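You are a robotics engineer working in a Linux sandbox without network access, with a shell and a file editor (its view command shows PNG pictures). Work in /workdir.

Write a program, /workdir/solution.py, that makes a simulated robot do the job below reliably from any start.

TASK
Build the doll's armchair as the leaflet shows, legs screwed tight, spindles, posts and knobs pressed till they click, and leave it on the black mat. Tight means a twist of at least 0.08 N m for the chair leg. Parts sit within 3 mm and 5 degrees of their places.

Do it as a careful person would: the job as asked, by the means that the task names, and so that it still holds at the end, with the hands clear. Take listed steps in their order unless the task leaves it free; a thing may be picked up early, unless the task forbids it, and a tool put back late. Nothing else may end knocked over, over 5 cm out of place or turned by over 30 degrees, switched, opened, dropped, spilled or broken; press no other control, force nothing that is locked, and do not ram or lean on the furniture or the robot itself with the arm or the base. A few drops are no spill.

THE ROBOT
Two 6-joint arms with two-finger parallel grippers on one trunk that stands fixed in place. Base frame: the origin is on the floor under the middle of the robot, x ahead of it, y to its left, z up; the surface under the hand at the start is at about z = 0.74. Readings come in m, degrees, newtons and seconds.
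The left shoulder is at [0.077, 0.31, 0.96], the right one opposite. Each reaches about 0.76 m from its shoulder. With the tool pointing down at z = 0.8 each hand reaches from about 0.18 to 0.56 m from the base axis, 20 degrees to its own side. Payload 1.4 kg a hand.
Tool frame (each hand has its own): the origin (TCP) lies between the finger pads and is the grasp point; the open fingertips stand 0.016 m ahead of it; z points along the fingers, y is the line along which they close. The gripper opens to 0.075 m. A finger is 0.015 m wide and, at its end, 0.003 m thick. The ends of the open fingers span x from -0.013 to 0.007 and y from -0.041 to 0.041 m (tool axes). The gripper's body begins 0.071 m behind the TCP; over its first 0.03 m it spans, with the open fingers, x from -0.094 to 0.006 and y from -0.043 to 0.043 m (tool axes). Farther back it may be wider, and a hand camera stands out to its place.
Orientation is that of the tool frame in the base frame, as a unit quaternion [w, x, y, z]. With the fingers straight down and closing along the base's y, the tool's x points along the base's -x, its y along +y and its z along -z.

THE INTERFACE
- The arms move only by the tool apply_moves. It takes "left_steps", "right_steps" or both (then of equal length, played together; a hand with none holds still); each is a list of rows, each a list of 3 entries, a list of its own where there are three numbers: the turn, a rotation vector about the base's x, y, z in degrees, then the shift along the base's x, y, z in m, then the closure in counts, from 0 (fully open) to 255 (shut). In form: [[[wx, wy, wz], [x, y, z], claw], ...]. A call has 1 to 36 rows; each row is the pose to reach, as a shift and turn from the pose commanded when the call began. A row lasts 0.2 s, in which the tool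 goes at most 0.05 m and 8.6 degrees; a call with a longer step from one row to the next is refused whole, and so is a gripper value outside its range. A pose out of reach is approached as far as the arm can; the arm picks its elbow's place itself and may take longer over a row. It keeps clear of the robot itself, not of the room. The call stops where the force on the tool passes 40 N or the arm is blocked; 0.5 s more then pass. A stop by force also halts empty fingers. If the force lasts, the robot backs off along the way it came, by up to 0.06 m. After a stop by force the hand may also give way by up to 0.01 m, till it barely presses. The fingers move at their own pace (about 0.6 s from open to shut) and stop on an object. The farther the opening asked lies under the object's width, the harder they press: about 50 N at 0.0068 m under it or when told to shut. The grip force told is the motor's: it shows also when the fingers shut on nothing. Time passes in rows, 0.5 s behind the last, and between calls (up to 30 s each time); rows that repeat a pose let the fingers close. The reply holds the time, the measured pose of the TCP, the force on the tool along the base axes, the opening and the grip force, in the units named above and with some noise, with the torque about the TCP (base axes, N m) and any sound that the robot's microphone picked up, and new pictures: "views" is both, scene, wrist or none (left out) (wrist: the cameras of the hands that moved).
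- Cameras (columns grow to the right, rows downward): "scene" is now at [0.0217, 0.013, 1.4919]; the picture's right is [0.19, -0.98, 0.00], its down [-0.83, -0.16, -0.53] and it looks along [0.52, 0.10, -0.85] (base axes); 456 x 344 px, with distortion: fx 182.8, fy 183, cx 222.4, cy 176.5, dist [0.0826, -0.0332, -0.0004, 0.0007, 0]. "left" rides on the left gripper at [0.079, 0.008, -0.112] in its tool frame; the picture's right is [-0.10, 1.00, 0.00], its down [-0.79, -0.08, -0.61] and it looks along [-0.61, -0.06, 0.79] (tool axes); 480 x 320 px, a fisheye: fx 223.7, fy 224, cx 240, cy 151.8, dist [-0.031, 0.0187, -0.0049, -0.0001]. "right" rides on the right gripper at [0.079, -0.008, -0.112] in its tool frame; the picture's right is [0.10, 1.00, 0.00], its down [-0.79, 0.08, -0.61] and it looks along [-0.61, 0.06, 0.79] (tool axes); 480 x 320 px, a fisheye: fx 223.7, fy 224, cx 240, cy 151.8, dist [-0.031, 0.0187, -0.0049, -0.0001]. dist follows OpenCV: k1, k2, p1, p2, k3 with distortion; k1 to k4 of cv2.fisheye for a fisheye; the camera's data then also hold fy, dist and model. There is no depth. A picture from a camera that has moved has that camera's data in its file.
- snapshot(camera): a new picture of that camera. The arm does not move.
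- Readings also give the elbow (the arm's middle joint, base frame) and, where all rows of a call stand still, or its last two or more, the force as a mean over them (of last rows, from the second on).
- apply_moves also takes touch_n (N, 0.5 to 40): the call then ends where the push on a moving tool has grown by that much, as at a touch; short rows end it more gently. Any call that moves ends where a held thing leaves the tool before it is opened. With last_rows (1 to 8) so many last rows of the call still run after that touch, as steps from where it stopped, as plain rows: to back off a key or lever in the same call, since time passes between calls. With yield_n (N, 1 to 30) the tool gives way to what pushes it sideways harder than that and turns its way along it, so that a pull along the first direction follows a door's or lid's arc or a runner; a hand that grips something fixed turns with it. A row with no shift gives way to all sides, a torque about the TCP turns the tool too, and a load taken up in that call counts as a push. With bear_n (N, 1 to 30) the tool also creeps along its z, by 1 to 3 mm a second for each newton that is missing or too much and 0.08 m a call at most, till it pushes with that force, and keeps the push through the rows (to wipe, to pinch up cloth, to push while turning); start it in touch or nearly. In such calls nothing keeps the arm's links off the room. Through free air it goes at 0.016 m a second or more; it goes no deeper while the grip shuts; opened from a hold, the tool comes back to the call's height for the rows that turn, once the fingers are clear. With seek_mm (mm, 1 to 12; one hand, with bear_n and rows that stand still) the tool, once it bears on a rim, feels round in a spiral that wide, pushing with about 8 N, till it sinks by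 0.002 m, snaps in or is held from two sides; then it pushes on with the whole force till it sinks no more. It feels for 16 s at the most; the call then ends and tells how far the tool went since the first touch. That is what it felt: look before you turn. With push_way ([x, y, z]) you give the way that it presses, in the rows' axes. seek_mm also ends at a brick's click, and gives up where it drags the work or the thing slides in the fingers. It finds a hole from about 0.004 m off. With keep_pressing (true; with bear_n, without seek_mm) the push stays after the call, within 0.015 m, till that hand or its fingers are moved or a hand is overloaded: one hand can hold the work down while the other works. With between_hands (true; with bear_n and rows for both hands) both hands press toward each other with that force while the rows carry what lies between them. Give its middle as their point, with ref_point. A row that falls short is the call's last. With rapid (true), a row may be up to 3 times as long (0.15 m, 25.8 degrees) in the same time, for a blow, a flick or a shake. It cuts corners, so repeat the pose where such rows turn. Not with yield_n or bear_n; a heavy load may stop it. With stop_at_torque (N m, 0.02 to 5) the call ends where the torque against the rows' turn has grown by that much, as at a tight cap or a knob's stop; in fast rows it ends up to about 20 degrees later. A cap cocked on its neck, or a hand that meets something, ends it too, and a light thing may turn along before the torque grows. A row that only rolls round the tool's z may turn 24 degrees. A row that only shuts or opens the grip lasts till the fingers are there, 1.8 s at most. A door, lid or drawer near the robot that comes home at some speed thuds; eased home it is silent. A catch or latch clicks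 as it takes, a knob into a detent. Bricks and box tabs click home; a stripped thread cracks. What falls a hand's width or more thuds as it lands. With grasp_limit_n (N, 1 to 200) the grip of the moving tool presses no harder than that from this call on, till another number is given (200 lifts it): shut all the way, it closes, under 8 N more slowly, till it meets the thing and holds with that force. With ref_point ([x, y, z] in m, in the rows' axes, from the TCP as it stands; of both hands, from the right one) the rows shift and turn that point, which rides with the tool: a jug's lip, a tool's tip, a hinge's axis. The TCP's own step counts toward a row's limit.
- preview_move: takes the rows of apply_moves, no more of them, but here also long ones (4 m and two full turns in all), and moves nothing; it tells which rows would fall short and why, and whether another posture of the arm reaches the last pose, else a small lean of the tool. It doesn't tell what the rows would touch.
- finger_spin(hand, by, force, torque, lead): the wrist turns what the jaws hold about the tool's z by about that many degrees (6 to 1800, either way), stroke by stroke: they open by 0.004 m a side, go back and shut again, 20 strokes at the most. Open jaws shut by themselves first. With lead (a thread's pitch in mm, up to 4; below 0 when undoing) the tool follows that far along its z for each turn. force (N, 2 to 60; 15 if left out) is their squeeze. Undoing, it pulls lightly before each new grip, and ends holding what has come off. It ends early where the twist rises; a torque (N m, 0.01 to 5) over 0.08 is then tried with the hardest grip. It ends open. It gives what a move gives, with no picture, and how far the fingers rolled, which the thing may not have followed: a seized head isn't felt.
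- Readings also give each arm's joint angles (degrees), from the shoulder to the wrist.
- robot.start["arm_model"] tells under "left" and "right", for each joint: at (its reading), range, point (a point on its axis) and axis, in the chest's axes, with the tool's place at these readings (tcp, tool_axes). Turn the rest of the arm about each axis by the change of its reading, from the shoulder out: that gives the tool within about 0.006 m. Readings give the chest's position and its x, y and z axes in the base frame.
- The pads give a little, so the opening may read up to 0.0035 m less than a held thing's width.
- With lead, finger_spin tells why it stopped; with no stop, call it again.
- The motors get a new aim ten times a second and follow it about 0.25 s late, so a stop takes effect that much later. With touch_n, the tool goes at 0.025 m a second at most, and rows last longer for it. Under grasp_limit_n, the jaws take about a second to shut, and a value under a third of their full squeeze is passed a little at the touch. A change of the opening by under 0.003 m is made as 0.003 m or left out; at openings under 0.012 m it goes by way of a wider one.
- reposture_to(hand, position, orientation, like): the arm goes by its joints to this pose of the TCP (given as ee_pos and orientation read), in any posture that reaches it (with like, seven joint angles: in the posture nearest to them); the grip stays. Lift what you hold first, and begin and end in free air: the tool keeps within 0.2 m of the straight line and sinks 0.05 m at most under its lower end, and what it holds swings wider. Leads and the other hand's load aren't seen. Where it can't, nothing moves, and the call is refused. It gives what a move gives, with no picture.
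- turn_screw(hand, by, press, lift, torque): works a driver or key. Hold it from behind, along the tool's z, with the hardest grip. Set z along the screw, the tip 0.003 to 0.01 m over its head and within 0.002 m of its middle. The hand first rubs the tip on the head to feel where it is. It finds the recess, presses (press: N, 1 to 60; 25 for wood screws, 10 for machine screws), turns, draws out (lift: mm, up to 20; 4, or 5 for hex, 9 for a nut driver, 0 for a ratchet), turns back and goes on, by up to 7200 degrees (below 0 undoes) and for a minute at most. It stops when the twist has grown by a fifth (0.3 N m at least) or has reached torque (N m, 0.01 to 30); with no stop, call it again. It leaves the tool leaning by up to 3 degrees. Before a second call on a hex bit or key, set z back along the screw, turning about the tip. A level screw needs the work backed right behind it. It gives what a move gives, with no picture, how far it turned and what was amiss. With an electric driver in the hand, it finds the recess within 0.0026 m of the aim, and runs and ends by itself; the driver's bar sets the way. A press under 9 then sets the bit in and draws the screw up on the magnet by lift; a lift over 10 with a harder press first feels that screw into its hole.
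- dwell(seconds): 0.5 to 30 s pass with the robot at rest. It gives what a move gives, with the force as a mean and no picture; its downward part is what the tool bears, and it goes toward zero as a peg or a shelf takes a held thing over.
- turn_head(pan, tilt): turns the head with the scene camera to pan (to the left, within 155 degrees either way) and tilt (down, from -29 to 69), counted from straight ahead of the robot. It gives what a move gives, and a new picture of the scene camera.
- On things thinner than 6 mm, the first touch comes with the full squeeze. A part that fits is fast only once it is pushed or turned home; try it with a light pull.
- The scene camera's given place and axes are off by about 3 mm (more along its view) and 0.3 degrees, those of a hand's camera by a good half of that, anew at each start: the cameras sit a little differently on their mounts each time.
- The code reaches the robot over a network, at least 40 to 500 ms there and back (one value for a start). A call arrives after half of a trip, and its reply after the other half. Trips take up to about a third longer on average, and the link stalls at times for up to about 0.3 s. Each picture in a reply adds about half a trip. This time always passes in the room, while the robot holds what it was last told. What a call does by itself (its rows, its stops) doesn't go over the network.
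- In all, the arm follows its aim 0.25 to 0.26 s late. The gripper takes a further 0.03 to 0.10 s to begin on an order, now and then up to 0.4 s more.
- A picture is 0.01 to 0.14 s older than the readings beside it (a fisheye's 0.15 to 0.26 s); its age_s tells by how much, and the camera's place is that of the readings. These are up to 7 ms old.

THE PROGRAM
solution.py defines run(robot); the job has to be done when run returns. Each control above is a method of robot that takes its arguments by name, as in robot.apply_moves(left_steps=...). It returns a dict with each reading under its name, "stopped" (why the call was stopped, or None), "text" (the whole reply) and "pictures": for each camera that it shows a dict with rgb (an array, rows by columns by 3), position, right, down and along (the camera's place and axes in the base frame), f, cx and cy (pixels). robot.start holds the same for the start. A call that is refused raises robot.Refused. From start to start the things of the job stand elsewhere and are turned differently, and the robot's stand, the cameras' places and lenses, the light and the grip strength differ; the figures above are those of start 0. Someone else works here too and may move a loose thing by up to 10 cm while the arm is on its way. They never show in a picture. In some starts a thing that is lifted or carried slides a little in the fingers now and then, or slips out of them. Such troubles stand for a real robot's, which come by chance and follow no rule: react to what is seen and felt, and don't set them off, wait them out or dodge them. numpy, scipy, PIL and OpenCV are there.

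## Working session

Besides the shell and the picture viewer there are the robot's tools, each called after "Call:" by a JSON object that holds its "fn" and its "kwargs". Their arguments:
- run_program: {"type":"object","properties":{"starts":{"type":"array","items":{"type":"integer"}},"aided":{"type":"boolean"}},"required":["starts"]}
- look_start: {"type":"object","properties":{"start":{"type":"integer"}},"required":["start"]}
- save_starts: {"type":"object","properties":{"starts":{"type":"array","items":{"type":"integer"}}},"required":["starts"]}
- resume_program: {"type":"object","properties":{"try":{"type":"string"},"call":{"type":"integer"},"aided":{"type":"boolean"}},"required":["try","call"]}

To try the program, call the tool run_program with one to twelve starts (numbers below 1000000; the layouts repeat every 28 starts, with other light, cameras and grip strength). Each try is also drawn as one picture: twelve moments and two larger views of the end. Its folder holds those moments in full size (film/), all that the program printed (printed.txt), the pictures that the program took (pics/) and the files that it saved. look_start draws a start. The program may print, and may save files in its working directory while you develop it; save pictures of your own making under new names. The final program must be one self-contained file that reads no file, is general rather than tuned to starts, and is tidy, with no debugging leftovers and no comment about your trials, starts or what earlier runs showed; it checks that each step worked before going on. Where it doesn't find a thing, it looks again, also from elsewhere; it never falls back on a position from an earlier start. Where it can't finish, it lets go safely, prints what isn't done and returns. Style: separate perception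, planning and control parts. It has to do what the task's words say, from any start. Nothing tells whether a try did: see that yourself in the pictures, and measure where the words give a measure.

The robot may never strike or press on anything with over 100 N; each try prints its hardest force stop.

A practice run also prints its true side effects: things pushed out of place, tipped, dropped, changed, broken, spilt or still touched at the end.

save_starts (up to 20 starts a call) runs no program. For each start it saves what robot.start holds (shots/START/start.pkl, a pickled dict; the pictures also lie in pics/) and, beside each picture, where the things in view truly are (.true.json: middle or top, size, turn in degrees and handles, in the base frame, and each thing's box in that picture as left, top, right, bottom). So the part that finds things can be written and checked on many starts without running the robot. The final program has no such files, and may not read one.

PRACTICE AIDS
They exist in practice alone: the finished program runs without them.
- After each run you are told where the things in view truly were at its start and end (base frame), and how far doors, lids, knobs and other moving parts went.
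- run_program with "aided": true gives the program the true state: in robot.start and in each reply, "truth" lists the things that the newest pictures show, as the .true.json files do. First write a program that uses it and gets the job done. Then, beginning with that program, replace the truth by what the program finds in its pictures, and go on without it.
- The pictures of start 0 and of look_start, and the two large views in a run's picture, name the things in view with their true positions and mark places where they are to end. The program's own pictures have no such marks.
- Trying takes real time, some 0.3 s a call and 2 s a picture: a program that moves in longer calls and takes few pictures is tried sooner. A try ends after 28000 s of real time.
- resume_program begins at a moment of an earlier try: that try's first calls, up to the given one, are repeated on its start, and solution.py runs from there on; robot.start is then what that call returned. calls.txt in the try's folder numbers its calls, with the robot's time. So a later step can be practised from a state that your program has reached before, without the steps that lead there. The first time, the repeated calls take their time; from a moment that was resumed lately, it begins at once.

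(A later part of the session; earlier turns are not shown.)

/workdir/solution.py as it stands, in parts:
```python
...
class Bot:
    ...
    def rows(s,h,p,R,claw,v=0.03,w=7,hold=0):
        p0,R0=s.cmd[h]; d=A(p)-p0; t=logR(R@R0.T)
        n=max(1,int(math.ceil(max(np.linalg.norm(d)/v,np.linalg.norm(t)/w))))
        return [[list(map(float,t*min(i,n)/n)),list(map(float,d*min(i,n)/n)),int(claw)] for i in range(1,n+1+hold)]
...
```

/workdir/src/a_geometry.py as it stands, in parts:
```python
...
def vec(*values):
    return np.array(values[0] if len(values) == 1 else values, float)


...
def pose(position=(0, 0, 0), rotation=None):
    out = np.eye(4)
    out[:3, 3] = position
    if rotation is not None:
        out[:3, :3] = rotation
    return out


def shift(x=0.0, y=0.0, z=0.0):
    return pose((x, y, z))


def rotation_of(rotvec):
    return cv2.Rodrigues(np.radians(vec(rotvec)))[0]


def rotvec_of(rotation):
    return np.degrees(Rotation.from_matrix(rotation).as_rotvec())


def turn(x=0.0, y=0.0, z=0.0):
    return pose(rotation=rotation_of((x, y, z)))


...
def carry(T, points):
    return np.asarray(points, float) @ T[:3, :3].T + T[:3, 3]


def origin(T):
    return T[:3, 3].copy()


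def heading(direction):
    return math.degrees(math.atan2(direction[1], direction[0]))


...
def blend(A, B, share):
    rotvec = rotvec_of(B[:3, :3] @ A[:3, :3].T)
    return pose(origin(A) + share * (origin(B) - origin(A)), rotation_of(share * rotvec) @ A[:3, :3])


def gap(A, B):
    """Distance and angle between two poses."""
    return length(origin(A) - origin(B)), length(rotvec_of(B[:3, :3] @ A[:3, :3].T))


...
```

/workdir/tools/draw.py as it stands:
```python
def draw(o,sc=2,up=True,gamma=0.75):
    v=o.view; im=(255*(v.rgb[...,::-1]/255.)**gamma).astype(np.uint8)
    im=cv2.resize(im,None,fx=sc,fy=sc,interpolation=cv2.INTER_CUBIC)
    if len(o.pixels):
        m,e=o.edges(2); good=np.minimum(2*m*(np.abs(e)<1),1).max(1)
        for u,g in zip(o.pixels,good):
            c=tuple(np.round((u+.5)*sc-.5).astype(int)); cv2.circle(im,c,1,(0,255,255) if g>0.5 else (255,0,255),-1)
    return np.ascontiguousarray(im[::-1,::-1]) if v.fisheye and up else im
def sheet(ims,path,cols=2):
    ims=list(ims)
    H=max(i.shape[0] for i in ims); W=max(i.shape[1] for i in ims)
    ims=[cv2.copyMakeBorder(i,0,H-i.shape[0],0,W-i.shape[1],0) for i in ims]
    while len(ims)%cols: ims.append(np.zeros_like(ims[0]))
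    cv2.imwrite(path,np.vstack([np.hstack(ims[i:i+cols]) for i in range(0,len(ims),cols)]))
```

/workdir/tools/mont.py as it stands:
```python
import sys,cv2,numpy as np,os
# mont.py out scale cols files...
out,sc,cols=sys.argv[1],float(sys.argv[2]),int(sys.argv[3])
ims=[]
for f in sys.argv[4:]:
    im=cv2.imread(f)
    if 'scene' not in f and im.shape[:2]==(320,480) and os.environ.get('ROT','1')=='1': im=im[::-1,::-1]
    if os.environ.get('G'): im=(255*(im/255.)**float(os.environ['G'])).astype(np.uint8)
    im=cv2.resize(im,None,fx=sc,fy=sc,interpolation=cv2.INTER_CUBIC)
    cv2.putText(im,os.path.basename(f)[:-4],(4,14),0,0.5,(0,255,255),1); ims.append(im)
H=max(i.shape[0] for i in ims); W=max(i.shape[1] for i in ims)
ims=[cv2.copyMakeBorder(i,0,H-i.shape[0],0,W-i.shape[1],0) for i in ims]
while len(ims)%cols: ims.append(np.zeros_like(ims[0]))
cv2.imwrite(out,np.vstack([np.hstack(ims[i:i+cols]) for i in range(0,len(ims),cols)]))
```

View /workdir/view/a.png

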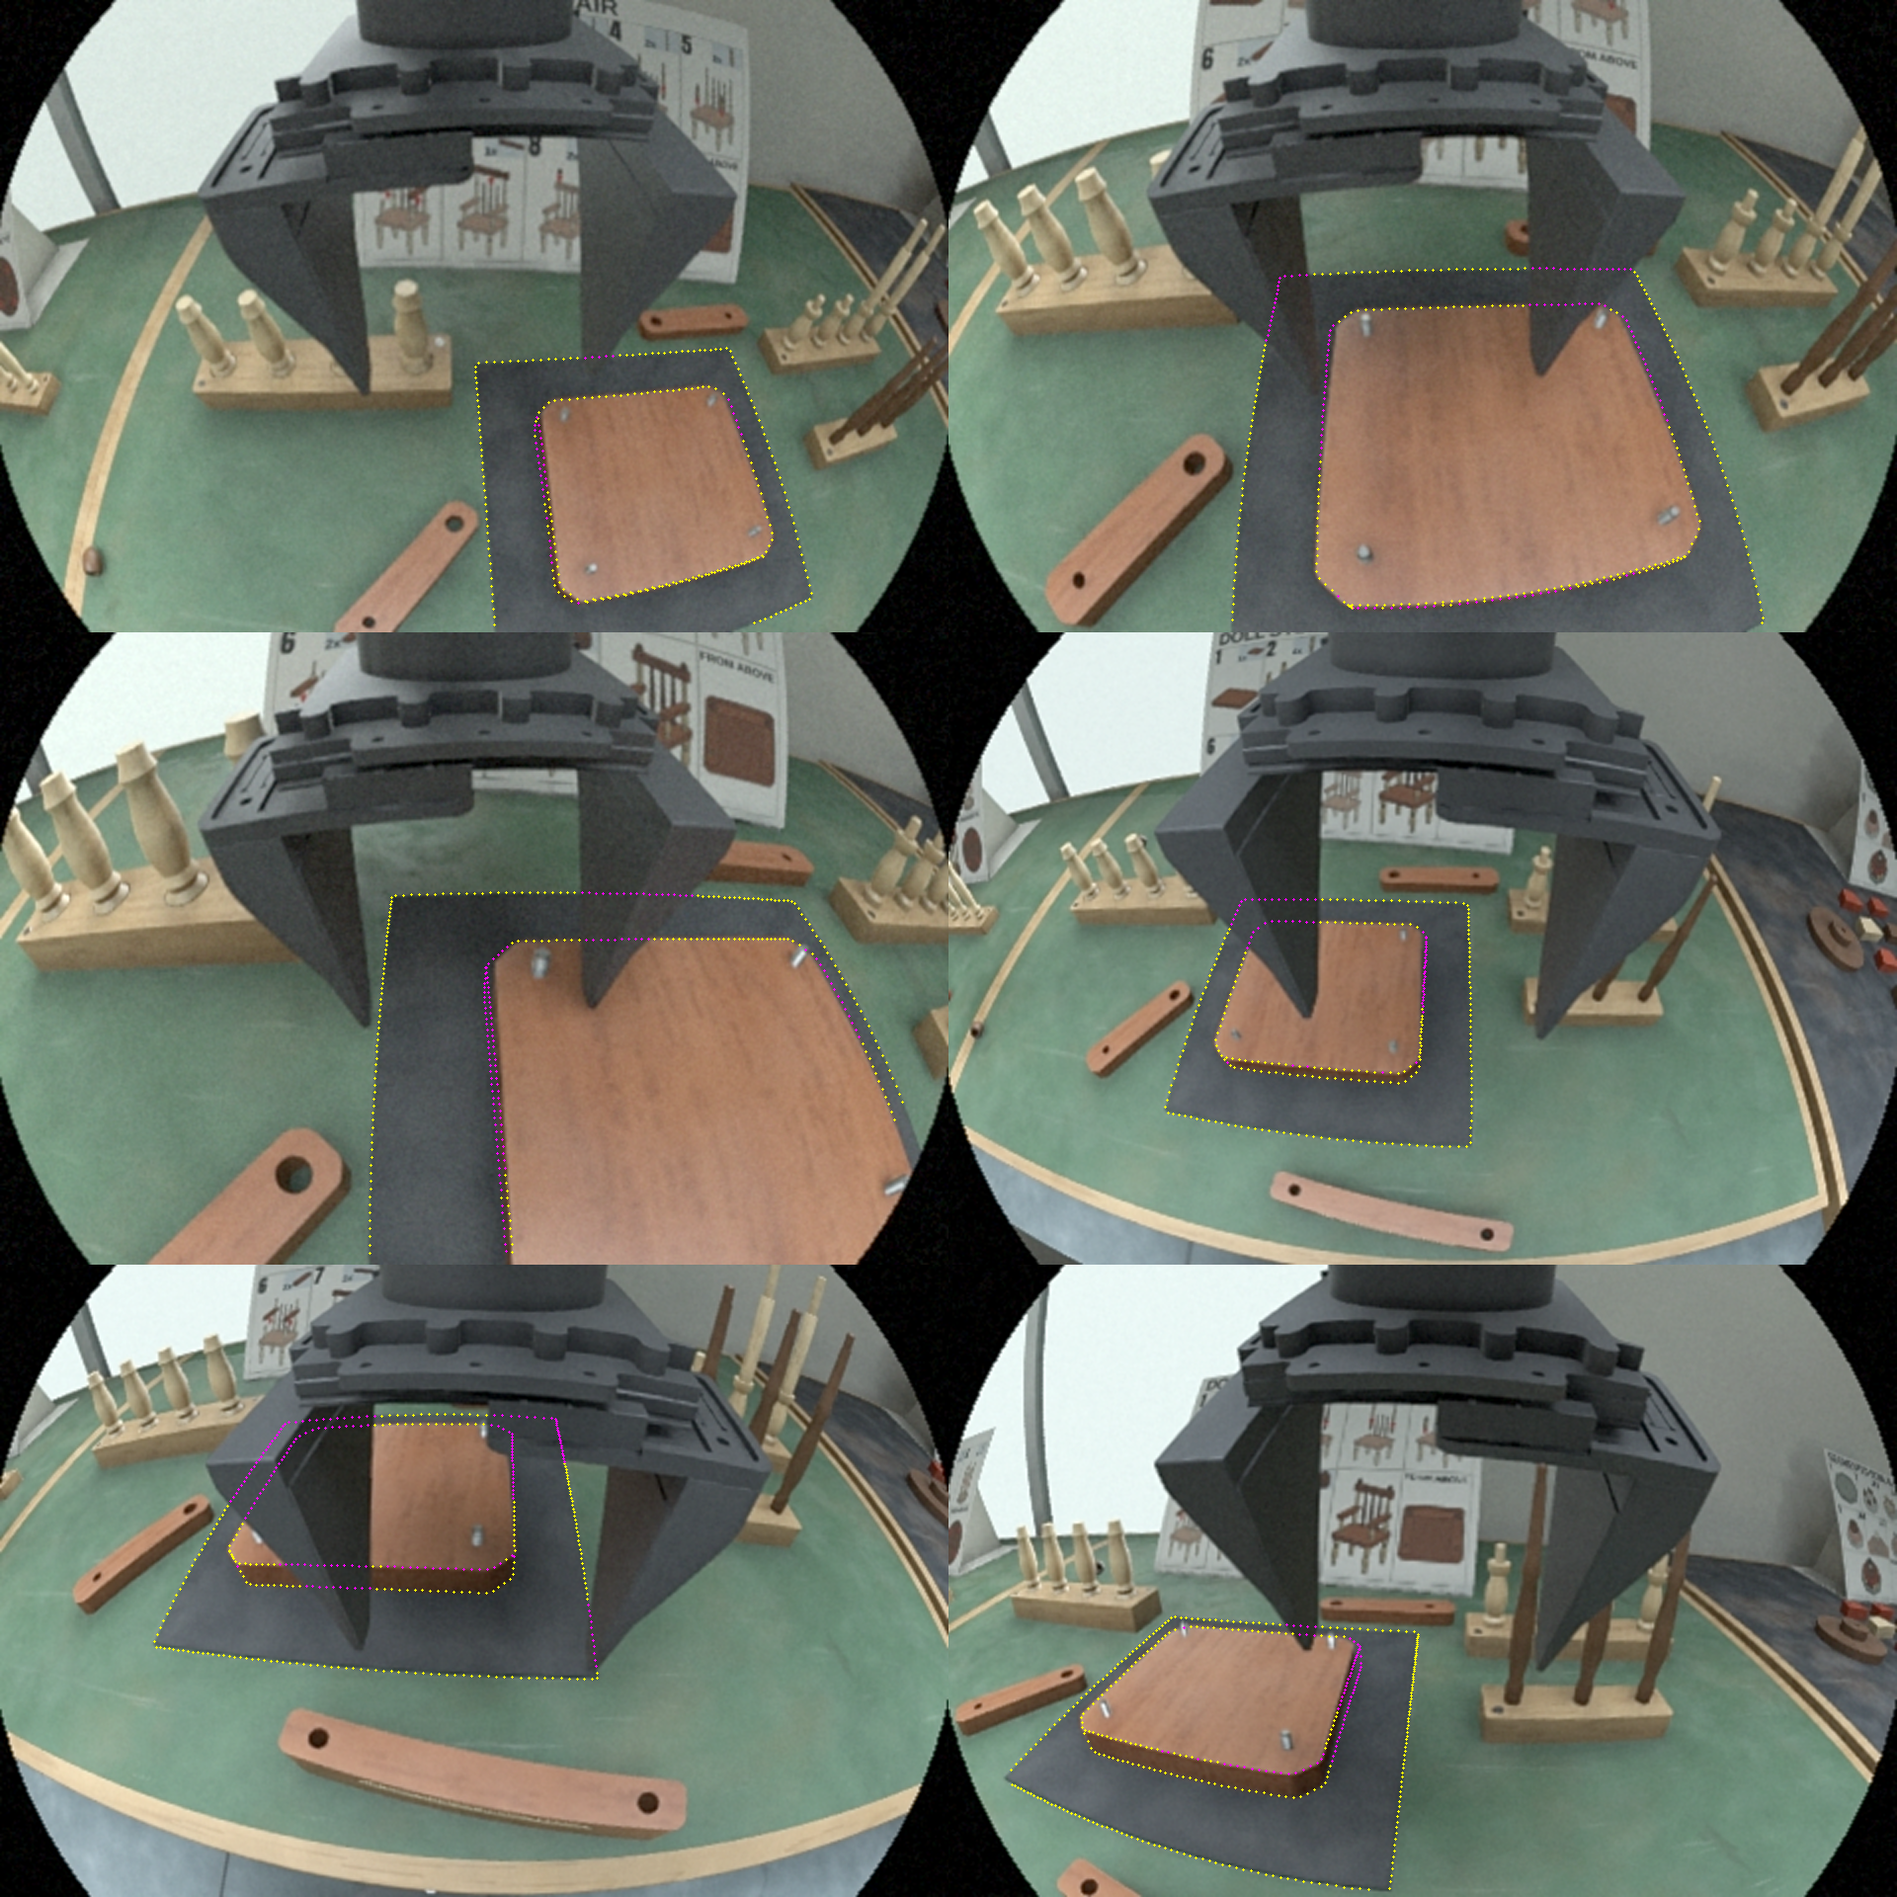

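```bash
cd /workdir; cat > src/d_kinematics.py <<'E'


# ======================================================================================
# The arms' kinematics. Joints: base yaw, shoulder, elbow, wrist pitch, wrist yaw, roll.
# ======================================================================================

UPPER_ARM = 0.264
FOREARM = (0.245, 0.060)
WRIST_LINK = 0.074
WRIST_IN_TOOL = vec(-0.044, 0, -0.1663)
TOOL_AT_REST = np.array([[0.0, 0, 1], [0, 1, 0], [-1, 0, 0]])
JOINT_LIMITS = vec([(-148, 148), (-88, 118), (2, 175), (-88, 88), (-88, 88), (-118, 118)])


def tool_pose(position, bearing=0.0, lean=0.0, roll=0.0):
    """A tool pose that leans from straight down towards a bearing, and is then rolled about its own z."""
    return pose(position) @ turn(z=bearing) @ turn(y=180 - lean) @ turn(z=roll)


class Linkage:
    def __init__(self, side):
        self.sign = 1 if side == "left" else -1
        self.foot = vec(0.06, 0.3 * self.sign, 0.96)

    def joints_read(self, angles):
        a = angles
        return vec(-self.sign * a[0], a[1], a[3], a[4], self.sign * (a[5] - 90), -self.sign * a[6])

    def links(self, q):
        """The frames at the six joints, and at the tool."""
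        steps = [pose(self.foot) @ turn(z=q[0]), shift(0.02) @ turn(y=q[1]), shift(z=UPPER_ARM) @ turn(y=q[2] - 90),
                 shift(FOREARM[0], 0, FOREARM[1]) @ turn(y=q[3]), shift(WRIST_LINK) @ turn(z=q[4]), turn(x=q[5]),
                 pose(rotation=TOOL_AT_REST) @ pose(-WRIST_IN_TOOL)]
        return list(itertools.accumulate(steps, np.matmul))

    def tool(self, q):
        return self.links(q)[-1]

    def jacobian(self, q):
        """The tool's turn and shift, in base axes, for a radian of each joint."""
        links = self.links(q)
        axes = np.array([link[:3, k] for link, k in zip(links, (2, 1, 1, 1, 2, 0))])
        levers = origin(links[-1]) - np.array([origin(link) for link in links[:6]])
        return np.vstack([axes.T, np.cross(axes, levers).T])

    def joints(self, T):
        """The joint angles for a tool pose; None if the arm is too short. Limits are not checked."""
        wrist = carry(T, WRIST_IN_TOOL) - self.foot
        base = heading(wrist)
        hand = rotation_of((0, 0, -base)) @ T[:3, :3] @ TOOL_AT_REST.T
        pitch = math.atan2(-hand[2, 0], hand[0, 0])
        out = math.hypot(wrist[0], wrist[1]) - 0.02 - WRIST_LINK * math.cos(pitch)
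        up = wrist[2] + WRIST_LINK * math.sin(pitch)
        forearm = math.hypot(*FOREARM)
        cosine = (out ** 2 + up ** 2 - UPPER_ARM ** 2 - forearm ** 2) / (2 * UPPER_ARM * forearm)
        if abs(cosine) > 1:
            return None
        bend = math.acos(cosine)
        shoulder = math.atan2(out, up) - math.atan2(forearm * math.sin(bend), UPPER_ARM + forearm * math.cos(bend))
        elbow = bend + math.atan2(FOREARM[1], FOREARM[0])
        rest = np.degrees([shoulder, elbow, pitch - shoulder - elbow + math.pi / 2,
                           math.asin(np.clip(hand[1, 0], -1, 1)), math.atan2(-hand[1, 2], hand[1, 1])])
        return np.r_[base, rest]

    def leeway(self, T):
        """How many degrees the arm keeps from its limits, and from being stretched out, in this pose."""
        q = self.joints(T)
        if q is None:
            return -90.0
        return float(min((q - JOINT_LIMITS[:, 0]).min(), (JOINT_LIMITS[:, 1] - q).min(), (q[2] - 24) / 2))
E
cat > tools/lib.py <<'E'
import pickle,time,glob,sys,os
for f in ('a_geometry','c_vision','d_kinematics'): exec(open(f'/workdir/src/{f}.py').read())
exec(open('/workdir/tools/draw.py').read())
np.set_printoptions(precision=4, suppress=True, linewidth=200)
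def hand_pose(r,h): return pose(r[h+'_ee_pos'],Rotation.from_quat(np.roll(r[h+'_orientation'],-1)).as_matrix())
E
cat > t2.py <<'E'
exec(open('tools/lib.py').read())
log=pickle.load(open('runs/004_start0/log.pkl','rb'))
X=[];Y=[]
for i,(name,kw,r,cmd) in enumerate(log):
    for h in ('left','right'):
        if h+'_steps' not in kw or (h=='left' and i>4) or i==24: continue
        L=Linkage(h); H=hand_pose(r,h); q=L.joints_read(r[h+'_joint angles']); qc=L.joints(pose(*cmd[h]))
        tau=L.jacobian(q).T@np.r_[r[h+'_ft_torque'],r[h+'_wrist_force']]
        print(i,h,(L.joints(H)-q).round(2),'q-qc',(q-qc).round(2),'tau',tau.round(2))
        X.append(np.radians(q-qc));Y.append(tau)
X=np.array(X);Y=np.array(Y); print((X*Y).sum(0)/(X*X).sum(0))
E
python3 t2.py
```

```text
1 left [ 0.    0.03 -0.11  0.12  0.04 -0.02] q-qc [ 0.35 -0.99  0.61  1.25 -0.42  0.61] tau [0.65 1.27 2.06 1.71 0.17 0.2 ]
2 left [ 0.06 -0.02 -0.01 -0.02 -0.14  0.12] q-qc [ 0.21  1.12 -1.06  0.9  -0.3   0.36] tau [-0.21  0.09 -0.89 -0.7  -0.14 -0.02]Traceback (most recent call last):
  File "/workdir/t2.py", line 9, in <module>
    print(i,h,(L.joints(H)-q).round(2),'q-qc',(q-qc).round(2),'tau',tau.round(2))
                                               ~^~~
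TypeError: unsupported operand type(s) for -: 'float' and 'NoneType'
```

```bash
cd /workdir; sed -i "s/(h=='left' and i>4) or i==24/(h=='left' and i>2) or i>=22/" t2.py; python3 t2.py
```

```text
1 left [ 0.    0.03 -0.11  0.12  0.04 -0.02] q-qc [ 0.35 -0.99  0.61  1.25 -0.42  0.61] tau [0.65 1.27 2.06 1.71 0.17 0.2 ]
2 left [ 0.06 -0.02 -0.01 -0.02 -0.14  0.12] q-qc [ 0.21  1.12 -1.06  0.9  -0.3   0.36] tau [-0.21  0.09 -0.89 -0.7  -0.14 -0.02]
15 right [-0.01  0.07 -0.01 -0.03 -0.06 -0.02] q-qc [ 0.25 -0.76  1.08 -0.52  0.5   0.15] tau [-0.12  0.4   1.39  0.94 -0.15 -0.17]
16 right [ 0.03 -0.01  0.07 -0.04 -0.1   0.01] q-qc [ 0.09 -0.62 -0.58  0.4   0.5  -0.01] tau [-0.11 -0.59 -0.31  0.13  0.03 -0.04]
17 right [-0.01 -0.03  0.07  0.    0.04 -0.05] q-qc [ 0.5   0.36 -0.98  1.18  0.3   0.6 ] tau [ 0.36 -0.42 -1.43 -0.87  0.25  0.15]
18 right [ 0.    0.03 -0.1   0.15  0.06  0.01] q-qc [ 0.27  0.94 -0.87  0.53 -0.57  0.4 ] tau [ 0.37 -0.46 -1.29 -0.72  0.21  0.11]
19 right [-0.03 -0.1   0.08 -0.06  0.06 -0.05] q-qc [-0.23  0.51  1.04 -0.75 -0.27 -0.1 ] tau [0.37 0.65 0.99 0.26 0.29 0.11]
20 right [-0.   -0.03  0.11 -0.1   0.09  0.03] q-qc [ 0.38 -0.32  0.55 -0.53 -0.6   0.44] tau [0.26 0.75 1.86 1.31 0.07 0.05]
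21 right [ 0.06  0.06 -0.11  0.05 -0.15  0.07] q-qc [-0.28 -0.63  0.18  0.12  0.48 -0.33] tau [-0.53  1.21  2.05  1.68 -0.15 -0.19]
[ 40.0161 -27.0346  82.5071 -10.8671 -10.1102  12.4018]
```

```bash
cd /workdir; cat > tools/ctl.py <<'E'
import pickle,time
np.set_printoptions(precision=4, suppress=True, linewidth=200)
def hand_pose(r,h): return pose(r[h+'_ee_pos'],Rotation.from_quat(np.roll(r[h+'_orientation'],-1)).as_matrix())
class Bot:
    def __init__(s,robot):
        s.r=robot; s.last=robot.start; s.log=[]; s.n=0; s.t0=time.time()
        s.cmd={h:hand_pose(s.last,h) for h in('left','right')}
        s.claw={'left':0,'right':0}; s.L={h:Linkage(h) for h in s.cmd}
        s.rec('start',{},robot.start)
    def rec(s,name,kw,r):
        s.log.append((name,kw,dict(r),dict(s.cmd)))
    def save(s):
        pickle.dump(s.log,open('log.pkl','wb'))
    def call(s,name,**kw):
        r=getattr(s.r,name)(**kw)
        if 'left_ee_pos' in r: s.last=r
        s.n+=1; s.rec(name,kw,r); return r
    def show(s,h):
        r=s.last; H=hand_pose(r,h); C=s.cmd[h]; qc=s.L[h].joints(C); q=s.L[h].joints_read(r[h+'_joint angles'])
        print(s.n,h[0],'t',r['time_s'],'w%.0f'%(time.time()-s.t0),origin(C).round(3),'e',((origin(H)-origin(C))*1e3).round(1),'dq',None if qc is None else (q-qc).round(1),'F',r.get(h+'_mean force',r[h+'_wrist_force']),'w',r[h+'_gripper_width'],r['stopped'] or '')
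    def path(s,h,Ts,claw=None,v=0.03,w=7,hold=0,**kw):
        if claw is not None: s.claw[h]=claw
        C=s.cmd[h]; rows=[]; A=C
        for B in Ts:
            d,a=gap(A,B); n=max(1,math.ceil(max(d/v,a/w)))
            for i in range(1,n+1):
                T=blend(A,B,i/n)
                if s.L[h].leeway(T)<0: print('UNREACHABLE',origin(T),s.L[h].joints(T))
                rows.append([rotvec_of(T[:3,:3]@C[:3,:3].T).tolist(),(origin(T)-origin(C)).tolist(),int(s.claw[h])])
            A=B
        rows+=[rows[-1]]*hold
        s.cmd[h]=Ts[-1]
        r=s.call('apply_moves',**{h+'_steps':rows},**kw); s.show(h); return r
    def go(s,h,T=None,**kw): return s.path(h,[s.cmd[h] if T is None else T],**kw)
    def by(s,h,x=0,y=0,z=0,**kw): return s.go(h,shift(x,y,z)@s.cmd[h],**kw)
E
cat > exp.py <<'E'
def run(robot):
    b=Bot(robot); h='left'
    try:
        b.go(h,tool_pose((0.36,0.28,0.92),0,30))
        for i in range(2): b.call('dwell',seconds=1); b.show(h)
        for ax in range(3):
            for sg in (1,1,1,1,1,-1,-1,-1,-1,-1):
                b.by(h,*(np.eye(3)[ax]*0.002*sg))
        T=b.cmd[h]; q=b.L[h].joints(T)
        print('dither')
        for k,start in enumerate([(0.03,0,0),(0,0.03,0.03),(-0.03,0,-0.03)]):
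            b.go(h,shift(*start)@T)
            b.path(h,[b.L[h].tool(q+a*vec(.6,1,1,1,1,1)) for a in (1.5,-1.3,1.1,-0.9,0.7,-0.5,0.3,0)])
            b.call('dwell',seconds=1); b.show(h)
        print('slow')
        for k,start in enumerate([(0.03,0,0),(0,0.03,0.03),(-0.03,0,-0.03)]):
            b.go(h,shift(*start)@T)
            b.go(h,T,v=0.003)
        b.go(h,tool_pose((0.42,0.30,0.93),0,70),hold=2,views='wrist')
        for c in (100,190,255): b.go(h,claw=c,hold=3,views='wrist')
        b.go(h,tool_pose((0.36,0.06,0.95),0,0),claw=0,hold=2)
        b.go('right',tool_pose((0.33,-0.12,0.99),70,60),hold=2,views='both')
        b.go('right',tool_pose((0.33,-0.06,0.97),70,60),hold=2,views='wrist')
        b.go(h,tool_pose((0.36,0.08,0.95),0,0,90),hold=2); b.call('snapshot',camera='right')
        b.go(h,tool_pose((0.33,0.40,0.95),0,0))
        h='right'
        b.go(h,tool_pose((0.30,-0.2,0.97),0,30))
        b.go(h,tool_pose((0.43,-0.225,0.865),0,45),hold=2,views='wrist') if 0 else None
        b.go(h,tool_pose((0.40,-0.247,0.95),0,30),hold=2,views='wrist')
        b.go(h,tool_pose((0.50,-0.32,0.97),0,45),hold=2,views='wrist')
        b.go(h,tool_pose((0.45,-0.1,0.97),0,30))
        b.go(h,tool_pose((0.52,-0.12,0.85),-30,30),hold=2,views='wrist')
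        b.go(h,tool_pose((0.45,-0.1,0.97),0,30))
        b.go(h,tool_pose((0.3,-0.3,0.97),0,30))
        h='left'
        b.go(h,tool_pose((0.36,0.30,0.85),0,30))
        b.go(h,tool_pose((0.50,0.271,0.835),0,30),hold=2,views='wrist')
        b.go(h,tool_pose((0.36,0.30,0.85),0,30))
        b.go(h,tool_pose((0.37,0.32,0.775),0,0),claw=255,hold=2,views='wrist')
        print('press')
        for i in range(12):
            r=b.by(h,z=-0.005,hold=2)
            if r['stopped'] or r[h+'_wrist_force'][2]>25: break
        b.call('snapshot',camera='left'); print(r['text'])
        b.by(h,z=0.06,hold=2,views='wrist')
        r=b.by(h,z=-0.06,touch_n=6); print(r['text'])
        b.go(h,hold=2)
        r=b.go(h,hold=10,bear_n=15); print(r['text'])
        b.go(h,hold=2)
        b.by(h,z=0.06,hold=2)
    finally:
        b.save()
E
cat src/a_geometry.py src/d_kinematics.py tools/ctl.py exp.py > solution.py
```

```text
(no output)
```

Call:
{"fn": "run_program", "kwargs": {"starts": [0], "aided": true}}

```text
start 0: the program ran to its end; ended at 141 s after 88 calls; force stops 0; side effects: none; picture: runs/005_start0/film.png
truly, at the start (base frame, m): black mat top [0.43, -0.012, 0.742], turned -90.0 degrees; chair seat middle [0.429, -0.013, 0.757], turned 90.0 degrees; chair arm middle [0.588, -0.006, 0.747], turned 4.0 degrees; chair arm middle [0.378, 0.165, 0.747], turned -130.0 degrees; crest rail middle [0.247, -0.083, 0.753], turned -99.0 degrees; chair leg middle [0.54, 0.327, 0.796], turned 90.0 degrees; chair leg middle [0.54, 0.271, 0.796], turned 90.0 degrees; chair leg middle [0.54, 0.215, 0.796], turned 90.0 degrees; chair leg middle [0.54, 0.159, 0.796], turned 90.0 degrees; dark back spindle middle [0.43, -0.202, 0.826], turned -90.0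 degrees; dark back spindle middle [0.43, -0.247, 0.826], turned -90.0 degrees; dark back spindle middle [0.43, -0.293, 0.826], turned -90.0 degrees; tall back post middle [0.54, -0.296, 0.84], turned -90.0 degrees; tall back post middle [0.54, -0.345, 0.84], turned -90.0 degrees; short arm post middle [0.54, -0.2, 0.789], turned -90.0 degrees; short arm post middle [0.54, -0.248, 0.789], turned -90.0 degrees
truly, at the end (base frame, m): black mat top [0.43, -0.012, 0.742], turned -90.0 degrees; chair seat middle [0.429, -0.013, 0.757], turned 90.0 degrees; chair arm middle [0.588, -0.006, 0.747], turned 4.0 degrees; chair arm middle [0.378, 0.165, 0.747], turned -130.0 degrees; crest rail middle [0.247, -0.083, 0.753], turned -99.0 degrees; chair leg middle [0.54, 0.327, 0.796], turned 90.0 degrees; chair leg middle [0.54, 0.271, 0.796], turned 90.0 degrees; chair leg middle [0.54, 0.215, 0.796], turned 90.0 degrees; chair leg middle [0.54, 0.159, 0.796], turned 90.0 degrees; dark back spindle middle [0.43, -0.202, 0.826], turned -90.0 degrees; dark back spindle middle [0.43, -0.247, 0.826], turned -90.0 degrees; dark back spindle middle [0.43, -0.293, 0.826], turned -90.0 degrees; tall back post middle [0.54, -0.296, 0.84], turned -90.0 degrees; tall back post middle [0.54, -0.345, 0.84], turned -90.0 degrees; short arm post middle [0.54, -0.2, 0.789], turned -90.0 degrees; short arm post middle [0.54, -0.248, 0.789], turned -90.0 degrees
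he tool changed by as much as was asked; the commanded pose now lies on the row's line, as far along as the tool got
time_s: 133.2
left_ee_pos: [0.3736, 0.3201, 0.7563]
left_orientation: [0.006, 0.001, 1.0, 0.001]
left_wrist_force: [0.5, 0.0, 0.3]
left_ft_torque: [0.01, 0.02, 0.01]
left_gripper_width: 0.0
left_finger_force: 37.7
left_joint angles: [-3.2, 36.0, 0.0, 112.2, 31.1, 90.0, -3.3]
left_elbow: [0.235, 0.31, 1.174]
right_ee_pos: [0.3053, -0.2991, 0.97]
right_orientation: [0.264, 0.002, 0.965, -0.003]
right_wrist_force: [0.9, 0.1, -0.2]
right_ft_torque: [-0.01, -0.01, -0.05]
right_gripper_width: 0.075
right_finger_force: 0.0
right_joint angles: [0.6, -24.9, 0.0, 128.7, 45.7, 90.6, 0.5]
right_elbow: [-0.031, -0.3011, 1.1989]
left joints allow a turn about the tool's z of: [120.0, -120.0]
chest position: [0.0003, -0.0001, 0.96]
chest axes: [[1.0, 0.0, 0.0], [0.0, 1.0, 0.0], [0.0, 0.0, 1.0]]
head pan, tilt: [10.9, 58.0]
stopped in row 2 (left hand): the force on the tool changed by as much as was asked; the commanded pose now lies on the row's line, as far along as the tool got
85 l t 134.6 w150 [0.37  0.32  0.715] e [ 3.6  0.  41.3] dq [-0.  -6.7 -0.8  6.8  0.   0.1] F [-0.14, 0.08, 0.17] w 0.0 
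86 l t 137.5 w153 [0.37  0.32  0.715] e [ 3.5  0.1 41. ] dq [-0.  -6.7 -0.8  6.8  0.   0.1] F [-3.61, -0.14, 12.98] w 0.0 
time_s: 137.5
left_ee_pos: [0.3735, 0.3201, 0.756]
left_orientation: [0.006, 0.001, 1.0, 0.001]
left_wrist_force: [-5.0, -0.5, 16.3]
left_mean force: [-3.61, -0.14, 12.98]
left_ft_torque: [0.0, -0.1, 0.0]
left_gripper_width: 0.0
left_finger_force: 36.5
left_joint angles: [-3.2, 36.0, 0.0, 112.2, 31.1, 90.0, -3.3]
left_elbow: [0.235, 0.31, 1.1731]
right_ee_pos: [0.3053, -0.2991, 0.97]
right_orientation: [0.264, 0.002, 0.965, -0.003]
right_wrist_force: [-0.2, -0.4, 0.4]
right_mean force: [-0.05, 0.01, 0.19]
right_ft_torque: [0.01, -0.02, -0.02]
right_gripper_width: 0.075
right_finger_force: 0.1
right_joint angles: [0.6, -24.9, 0.0, 128.7, 45.7, 90.6, 0.5]
right_elbow: [-0.031, -0.3011, 1.1989]
left joints allow a turn about the tool's z of: [120.0, -120.0]
chest position: [0.0001, -0.0003, 0.96]
chest axes: [[1.0, 0.0, 0.0002], [0.0, 1.0, 0.0002], [-0.0002, -0.0002, 1.0]]
head pan, tilt: [10.9, 58.0]
87 l t 138.8 w154 [0.37  0.32  0.715] e [ 3.5  0.1 41. ] dq [-0.  -6.7 -0.8  6.8  0.   0.1] F [-4.89, -0.31, 16.26] w 0.0 
88 l t 140.6 w156 [0.37  0.32  0.775] e [ 0.3  0.4 13.6] dq [ 0.1 -2.  -0.7  2.5  0.   0.1] F [-0.52, -0.25, -2.11] w 0.0
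```

```bash
cd /workdir; R=$(ls -d runs/* | tail -1); echo $R; grep -v -E '^(right_|chest|head|left_(ori|joint|elbow|finger|gripper))' $R/printed.txt | cut -c1-220
```

```text
runs/005_start0
1 l t 2.0 w3 [0.36 0.28 0.92] e [ 0.6 -1.2  1.9] dq [-0.1  0.4 -0.8  0.9 -0.1  0.1] F [2.5, 0.9, 0.7] w 0.075 
2 l t 3.7 w5 [0.36 0.28 0.92] e [ 0.4 -1.7  1.8] dq [-0.2  0.4 -0.8  0.9 -0.2  0.1] F [2.52, 0.08, 1.53] w 0.075 
3 l t 5.4 w7 [0.36 0.28 0.92] e [ 0.3 -1.7  1.7] dq [-0.2  0.3 -0.8  0.9 -0.2  0.1] F [2.55, 0.38, 1.48] w 0.075 
4 l t 6.3 w9 [0.362 0.28  0.92 ] e [-0.3 -1.   2.2] dq [-0.  -0.1 -0.4  0.6 -0.2  0.1] F [0.4, 0.3, 1.5] w 0.075 
5 l t 7.3 w11 [0.364 0.28  0.92 ] e [-2.4 -0.8  1.2] dq [-0.1 -0.4 -0.   0.7 -0.2  0. ] F [-2.0, 0.1, 0.9] w 0.075 
6 l t 8.2 w12 [0.366 0.28  0.92 ] e [-4.5 -0.6  0.3] dq [-0.1 -0.6  0.3  0.8 -0.2 -0. ] F [-1.6, -0.2, 0.3] w 0.075 
7 l t 9.1 w13 [0.368 0.28  0.92 ] e [-6.1 -0.9 -1.6] dq [-0.2 -0.6  0.6  0.8 -0.2 -0. ] F [-2.7, -0.3, -0.3] w 0.075 
8 l t 10.0 w14 [0.37 0.28 0.92] e [-7.1 -0.5 -3.3] dq [-0.1 -0.5  0.8  0.7 -0.2 -0.1] F [-5.4, -0.6, -1.3] w 0.075 
9 l t 10.9 w16 [0.368 0.28  0.92 ] e [-5.1 -0.7 -3.3] dq [-0.2 -0.1  0.4  0.7 -0.2 -0. ] F [-1.9, 0.8, -0.4] w 0.075 
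10 l t 11.8 w17 [0.366 0.28  0.92 ] e [-3.3 -1.4 -2.9] dq [-0.2  0.3  0.1  0.6 -0.1 -0. ] F [0.1, -1.3, -0.4] w 0.075 
11 l t 12.9 w19 [0.364 0.28  0.92 ] e [-0.9 -1.1 -0.9] dq [-0.1  0.3 -0.2  0.4 -0.2  0. ] F [3.8, -0.1, 0.0] w 0.075 
12 l t 13.8 w20 [0.362 0.28  0.92 ] e [ 1.2 -1.3 -0.1] dq [-0.1  0.6 -0.6  0.3 -0.1  0.1] F [2.2, 1.1, 1.3] w 0.075 
13 l t 14.8 w22 [0.36 0.28 0.92] e [ 0.9 -0.7 -0.8] dq [-0.   0.6 -0.4  0.3 -0.2  0.1] F [4.1, 0.2, 1.5] w 0.075 
14 l t 15.7 w23 [0.36  0.282 0.92 ] e [ 0.9 -2.4  0. ] dq [-0.4  0.4 -0.4  0.3 -0.  -0.3] F [2.3, -0.6, -0.5] w 0.075 
15 l t 16.6 w24 [0.36  0.284 0.92 ] e [ 1.1 -2.2  0.1] dq [-0.4  0.4 -0.5  0.3  0.2 -0.6] F [2.0, -0.6, -0.5] w 0.075 
16 l t 17.5 w26 [0.36  0.286 0.92 ] e [ 0.7 -0.8 -0.5] dq [-0.4  0.5 -0.4  0.3  0.4 -0.6] F [2.5, -1.4, 0.8] w 0.075 
17 l t 18.5 w27 [0.36  0.288 0.92 ] e [ 1.  -0.2 -0.2] dq [-0.2  0.4 -0.4  0.3  0.6 -0.5] F [0.7, -1.3, -0.5] w 0.075 
18 l t 19.4 w28 [0.36 0.29 0.92] e [ 0.7 -0.2 -0.4] dq [-0.4  0.4 -0.4  0.3  0.7 -0.6] F [2.8, -0.4, 0.6] w 0.075 
19 l t 20.3 w29 [0.36  0.288 0.92 ] e [ 0.6  1.3 -0.4] dq [-0.   0.4 -0.4  0.3  0.5 -0.2] F [2.8, -0.6, 0.1] w 0.075 
20 l t 21.2 w30 [0.36  0.286 0.92 ] e [ 0.7  2.4 -0.3] dq [ 0.2  0.4 -0.4  0.3  0.2  0.1] F [1.4, 0.7, 0.3] w 0.075 
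21 l t 22.1 w31 [0.36  0.284 0.92 ] e [ 0.5  0.9 -0.3] dq [ 0.1  0.3 -0.4  0.3  0.   0.2] F [-0.9, 0.7, -0.9] w 0.075 
22 l t 23.1 w33 [0.36  0.282 0.92 ] e [ 0.4  0.6 -0.2] dq [ 0.1  0.3 -0.3  0.3 -0.1  0.2] F [1.3, 1.0, 0.5] w 0.075 
23 l t 24.0 w35 [0.36 0.28 0.92] e [ 0.3  0.1 -0.1] dq [ 0.1  0.3 -0.3  0.3 -0.2  0.2] F [0.6, 1.2, 0.4] w 0.075 
24 l t 24.9 w35 [0.36  0.28  0.922] e [ 0.2 -0.1 -2.1] dq [-0.   0.4  0.1 -0.2 -0.2  0.2] F [0.3, 1.6, -1.3] w 0.075 
25 l t 25.8 w37 [0.36  0.28  0.924] e [-1.5 -0.5 -4.5] dq [-0.   0.5  0.4 -0.3 -0.2  0.2] F [-0.8, 0.9, -1.7] w 0.075 
26 l t 26.7 w38 [0.36  0.28  0.926] e [-1.6 -0.3 -5.8] dq [-0.   0.7  0.6 -0.5 -0.2  0.2] F [-0.6, 0.8, -3.3] w 0.075 
27 l t 27.6 w38 [0.36  0.28  0.928] e [-2.9  0.2 -6.6] dq [ 0.1  0.5  0.9 -0.4 -0.2  0.2] F [-0.3, 0.0, -3.8] w 0.075 
28 l t 28.6 w40 [0.36 0.28 0.93] e [-2.3  0.  -6.6] dq [ 0.1  0.6  0.7 -0.5 -0.2  0.2] F [-0.2, 0.5, -2.3] w 0.075 
29 l t 29.6 w41 [0.36  0.28  0.928] e [-2.2  0.5 -4.3] dq [ 0.2  0.5  0.4 -0.  -0.2  0.2] F [1.1, 0.2, -1.4] w 0.075 
30 l t 30.5 w42 [0.36  0.28  0.926] e [-2.  -0.2 -2.1] dq [ 0.1  0.3  0.1  0.4 -0.2  0.2] F [0.6, 0.8, 0.2] w 0.075 
31 l t 31.4 w43 [0.36  0.28  0.924] e [-1.1 -0.2  0.1] dq [-0.   0.1 -0.3  0.7 -0.1  0.1] F [3.7, 0.6, 1.4] w 0.075 
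32 l t 32.4 w44 [0.36  0.28  0.922] e [-0.6 -0.5  1.9] dq [-0.   0.  -0.5  0.8 -0.2  0.1] F [2.2, 0.9, 1.3] w 0.075 
33 l t 33.3 w45 [0.36 0.28 0.92] e [ 0.5 -0.6  3.5] dq [-0.  -0.1 -0.7  0.9 -0.1  0.1] F [1.2, -0.6, 1.7] w 0.075 
dither
34 l t 34.4 w47 [0.39 0.28 0.92] e [-6.9 -0.9  0. ] dq [-0.3 -0.8  0.5  1.3  0.1 -0.3] F [-4.3, -0.5, -2.3] w 0.075 
35 l t 37.5 w51 [0.36 0.28 0.92] e [-1.8  0.  -2. ] dq [-0.   0.1  0.2  0.1 -0.   0.1] F [0.8, -0.7, 0.7] w 0.075 
36 l t 39.2 w53 [0.36 0.28 0.92] e [-1.8  0.  -2. ] dq [-0.   0.1  0.2  0.2 -0.   0.1] F [0.68, -0.15, -0.43] w 0.075 
37 l t 40.4 w54 [0.36 0.31 0.95] e [-1.7  0.2 -5.5] dq [-0.1  0.3  0.8 -0.7  0.5 -0.2] F [-1.9, -0.6, -2.4] w 0.075 
38 l t 43.5 w58 [0.36 0.28 0.92] e [-2.2 -0.9 -1.5] dq [-0.2  0.1  0.1  0.4  0.1 -0. ] F [1.6, -0.5, -0.3] w 0.075 
39 l t 45.2 w60 [0.36 0.28 0.92] e [-2.2 -0.9 -1.4] dq [-0.2  0.1  0.1  0.4  0.1 -0. ] F [1.32, 0.3, -0.64] w 0.075 
40 l t 46.4 w62 [0.33 0.28 0.89] e [ 1.9 -1.   0.1] dq [-0.1  0.8 -0.7  0.2 -0.1  0.1] F [3.9, 0.3, 1.9] w 0.075 
41 l t 49.3 w66 [0.36 0.28 0.92] e [-1.  -0.1  0.5] dq [-0.1 -0.1 -0.1  0.5  0.1  0.1] F [-0.4, 0.7, -0.1] w 0.075 
42 l t 51.0 w68 [0.36 0.28 0.92] e [-1.1 -0.4  0.5] dq [-0.1 -0.1 -0.1  0.5  0.1  0.1] F [1.19, 0.82, 0.53] w 0.075 
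slow
43 l t 51.9 w69 [0.39 0.28 0.92] e [-5.5 -1.  -0.8] dq [-0.4 -0.6  0.5  0.9  0.3 -0.3] F [-5.4, 1.2, -0.8] w 0.075 
44 l t 54.8 w73 [0.36 0.28 0.92] e [ 3.8 -0.4  1.7] dq [-0.1  0.4 -0.5 -0.3  0.1  0.1] F [4.4, 1.0, 1.4] w 0.075 
45 l t 56.0 w74 [0.36 0.31 0.95] e [-1.9  0.3 -3.7] dq [-0.1  0.1  0.6 -0.3  0.5 -0.2] F [0.3, -0.6, -2.7] w 0.075 
46 l t 59.7 w77 [0.36 0.28 0.92] e [0.9 0.  3.8] dq [ 0.2 -0.4 -0.4  0.4 -0.3  0.5] F [-0.3, 0.2, 2.6] w 0.075 
47 l t 60.8 w78 [0.33 0.28 0.89] e [1.1 0.1 0.3] dq [ 0.2  0.3 -0.4  0.2 -0.3  0.4] F [3.9, 0.6, 2.3] w 0.075 
48 l t 64.5 w80 [0.36 0.28 0.92] e [-1.8 -1.2 -2.7] dq [-0.2 -0.4  1.1 -0.8 -0.  -0.1] F [-2.4, 0.7, -1.5] w 0.075 
49 l t 66.9 w83 [0.42 0.3  0.93] e [ 2.4 -1.   4.6] dq [-0.4 -0.4 -0.9  1.   0.7 -0.2] F [0.03, -1.21, 2.51] w 0.075 
50 l t 68.7 w85 [0.42 0.3  0.93] e [ 2.2 -0.2  3.3] dq [-0.1 -0.1 -0.7  0.4  0.1 -0.3] F [0.0, -0.73, 2.12] w 0.0461 
51 l t 70.5 w87 [0.42 0.3  0.93] e [ 2.2 -0.9  2.9] dq [-0.2 -0.1 -0.7  0.5  0.3 -0.3] F [-0.62, 0.06, 0.86] w 0.019 
52 l t 72.3 w89 [0.42 0.3  0.93] e [2.7 0.  3.7] dq [-0.1  0.  -0.6  0.   0.3 -0.3] F [0.19, -0.07, 1.78] w 0.0 
53 l t 75.8 w92 [0.36 0.06 0.95] e [0.8 1.8 2. ] dq [ 0.1 -0.2 -0.3  0.3  0.5  0.3] F [-4.82, 4.32, -2.79] w 0.075 
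54 r t 79.6 w96 [ 0.33 -0.12  0.99] e [ 2.  -1.5  1.9] dq [-0.1 -0.2 -0.4  0.4 -0.7 -0. ] F [-0.55, -0.83, 1.71] w 0.075 
55 r t 81.5 w98 [ 0.33 -0.06  0.97] e [-1.8  2.3  7.2] dq [ 0.5 -0.8 -0.7  0.9 -0.2  0.2] F [0.51, -0.76, 2.49] w 0.075 
56 l t 85.4 w101 [0.36 0.08 0.95] e [ 1.5 -0.1 -2.8] dq [ 0.   1.1 -0.8  0.4  0.2 -0.6] F [4.56, -4.04, 1.55] w 0.075 
58 l t 89.0 w105 [0.33 0.4  0.95] e [-2.6 -0.1 -0.2] dq [-0.1 -0.4  0.5  0.   0.2  0.5] F [-4.7, -2.0, -2.1] w 0.075 
59 r t 92.1 w107 [ 0.3  -0.2   0.97] e [-2.1  2.2 -1.5] dq [ 0.5 -0.4  0.5 -0.3  0.2 -0.2] F [-4.0, -1.6, -3.3] w 0.075 
60 r t 94.0 w110 [ 0.4   -0.247  0.95 ] e [-4.7  0.3 -3.6] dq [ 0.4 -0.3  0.9  0.  -0.5  0.4] F [-4.3, -0.01, -1.95] w 0.075 
61 r t 96.3 w112 [ 0.5  -0.32  0.97] e [-5.   0.3 -1. ] dq [ 0.  -0.7  0.7  0.5 -0.2  0.2] F [-4.57, 0.96, -1.43] w 0.075 
62 r t 98.7 w114 [ 0.45 -0.1   0.97] e [-1.6 -0.5  0.5] dq [-0.1 -0.8  1.1 -0.7  0.5 -0.6] F [-4.7, -4.2, -2.6] w 0.075 
63 r t 100.8 w117 [ 0.52 -0.12  0.85] e [-1.2  3.8  3.8] dq [ 0.4 -0.4 -0.2  0.3  0.3 -0.3] F [-6.85, -3.53, -1.1] w 0.075 
64 r t 102.7 w118 [ 0.45 -0.1   0.97] e [ 5.3 -0.5 -4.6] dq [-0.2  1.  -0.3 -0.8 -0.5  0.2] F [1.1, 1.7, -1.6] w 0.075 
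65 r t 105.2 w120 [ 0.3  -0.3   0.97] e [6.5 2.1 1.4] dq [ 0.8  0.7 -0.4 -1.1 -0.8  0.8] F [2.4, 1.4, 0.8] w 0.075 
66 l t 106.9 w122 [0.36 0.3  0.85] e [ 0.6 -0.7 -0.6] dq [-0.1  0.4 -0.3  0.2 -0.2  0.3] F [5.4, 0.3, 0.4] w 0.075 
67 l t 109.0 w125 [0.5   0.271 0.835] e [-2.5  3.5  1.3] dq [ 0.6 -0.9  1.1 -0.6 -0.6  0.8] F [-4.74, 0.84, -0.04] w 0.075 
68 l t 110.8 w126 [0.36 0.3  0.85] e [ 6.  -1.6  4.7] dq [-0.6  0.2 -1.2  0.3  0.6 -0.5] F [3.5, -1.2, -1.2] w 0.075 
69 l t 113.0 w129 [0.37  0.32  0.775] e [-2.  -1.6  1.2] dq [-0.2 -0.7  0.8 -0.4  0.1 -0.5] F [-3.81, -0.68, 0.58] w 0.0 
press
70 l t 114.4 w130 [0.37 0.32 0.77] e [-1.8  0.3  2.7] dq [ 0.1 -0.8  0.6 -0.   0.  -0. ] F [-1.23, -0.49, 1.12] w 0.0 
71 l t 115.7 w131 [0.37  0.32  0.765] e [-0.8  0.3  3.4] dq [ 0.1 -0.8  0.4  0.2  0.   0.1] F [-1.66, -0.49, 1.37] w 0.0 
72 l t 117.0 w132 [0.37 0.32 0.76] e [-0.3  0.2  2.8] dq [ 0.1 -0.6  0.2  0.3  0.   0.1] F [-1.7, -0.54, 1.5] w 0.0 
73 l t 118.3 w134 [0.37  0.32  0.755] e [0.5 0.4 3.2] dq [ 0.1 -0.6  0.   0.4  0.   0.1] F [-1.3, -0.35, 1.25] w 0.0 
74 l t 119.7 w135 [0.37 0.32 0.75] e [1.3 0.  6.3] dq [-0.  -1.  -0.1  0.8  0.  -0. ] F [-1.55, -0.22, 4.18] w 0.0 
75 l t 121.0 w136 [0.37  0.32  0.745] e [ 1.2  0.3 11.2] dq [ 0.1 -1.8 -0.2  1.7  0.  -0. ] F [-1.76, -0.7, 7.13] w 0.0 
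76 l t 122.3 w137 [0.37 0.32 0.74] e [ 1.2  0.3 16.2] dq [ 0.1 -2.6 -0.3  2.6  0.  -0. ] F [-3.01, -0.51, 10.5] w 0.0 
77 l t 123.8 w138 [0.37  0.32  0.735] e [ 1.2 -0.1 21.1] dq [-0.  -3.4 -0.5  3.5  0.  -0. ] F [-4.29, -0.46, 14.26] w 0.0 
78 l t 125.2 w140 [0.37 0.32 0.73] e [ 1.2 -0.1 26. ] dq [-0.  -4.2 -0.7  4.6  0.  -0. ] F [-5.0, -0.33, 18.82] w 0.0 
79 l t 126.5 w141 [0.37  0.32  0.725] e [ 1.4 -0.6 31. ] dq [-0.1 -4.7 -1.1  5.9  0.  -0. ] F [-4.77, -0.09, 21.74] w 0.0 
80 l t 127.8 w142 [0.37 0.32 0.72] e [ 1.4 -0.5 36. ] dq [-0.1 -5.4 -1.3  7.1  0.  -0. ] F [-5.3, -0.33, 24.61] w 0.0 
81 l t 129.1 w143 [0.37  0.32  0.715] e [ 1.4 -0.5 40.9] dq [-0.1 -6.1 -1.6  8.3  0.  -0. ] F [-5.04, -0.02, 28.86] w 0.0 
time_s: 129.1
left_ee_pos: [0.3714, 0.3195, 0.7559]
left_wrist_force: [-4.9, 0.0, 28.2]
left_mean force: [-5.04, -0.02, 28.86]
left_ft_torque: [-0.07, -0.12, 0.0]
left joints allow a turn about the tool's z of: [120.0, -120.0]
83 l t 130.9 w147 [0.37  0.32  0.775] e [ 0.9  0.5 -3.7] dq [ 0.1  0.7 -0.2 -0.5  0.   0.1] F [3.8, -0.45, -1.83] w 0.0 
84 l t 133.2 w149 [0.37  0.32  0.715] e [ 3.6  0.1 41.3] dq [-0.  -6.7 -0.8  6.8  0.   0.1] F [0.5, 0.0, 0.3] w 0.0 stopped in row 2 (left hand): the force on the tool changed by as much as was asked; the commanded pose 
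time_s: 133.2
left_ee_pos: [0.3736, 0.3201, 0.7563]
left_wrist_force: [0.5, 0.0, 0.3]
left_ft_torque: [0.01, 0.02, 0.01]
left joints allow a turn about the tool's z of: [120.0, -120.0]
stopped in row 2 (left hand): the force on the tool changed by as much as was asked; the commanded pose now lies on the row's line, as far along as the tool got
85 l t 134.6 w150 [0.37  0.32  0.715] e [ 3.6  0.  41.3] dq [-0.  -6.7 -0.8  6.8  0.   0.1] F [-0.14, 0.08, 0.17] w 0.0 
86 l t 137.5 w153 [0.37  0.32  0.715] e [ 3.5  0.1 41. ] dq [-0.  -6.7 -0.8  6.8  0.   0.1] F [-3.61, -0.14, 12.98] w 0.0 
time_s: 137.5
left_ee_pos: [0.3735, 0.3201, 0.756]
left_wrist_force: [-5.0, -0.5, 16.3]
left_mean force: [-3.61, -0.14, 12.98]
left_ft_torque: [0.0, -0.1, 0.0]
left joints allow a turn about the tool's z of: [120.0, -120.0]
87 l t 138.8 w154 [0.37  0.32  0.715] e [ 3.5  0.1 41. ] dq [-0.  -6.7 -0.8  6.8  0.   0.1] F [-4.89, -0.31, 16.26] w 0.0 
88 l t 140.6 w156 [0.37  0.32  0.775] e [ 0.3  0.4 13.6] dq [ 0.1 -2.  -0.7  2.5  0.   0.1] F [-0.52, -0.25, -2.11] w 0.0 
```

```bash
cd /workdir; P=runs/005_start0/pics; ls $P/*.png | tr '\n' ' '; F=($(ls $P/*.png | grep -v -E '000_|scene')); G=0.7 python3 tools/mont.py view/a.png 1.33 3 ${F[@]:0:12}
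```

```text
runs/005_start0/pics/000_left.png runs/005_start0/pics/000_right.png runs/005_start0/pics/000_scene.png runs/005_start0/pics/059_left.png runs/005_start0/pics/061_left.png runs/005_start0/pics/062_left.png runs/005_start0/pics/063_left.png runs/005_start0/pics/066_right.png runs/005_start0/pics/066_scene.png runs/005_start0/pics/067_right.png runs/005_start0/pics/070_right.png runs/005_start0/pics/074_right.png runs/005_start0/pics/075_right.png runs/005_start0/pics/078_right.png runs/005_start0/pics/083_left.png runs/005_start0/pics/086_left.png runs/005_start0/pics/101_left.png runs/005_start0/pics/102_left.png 
```

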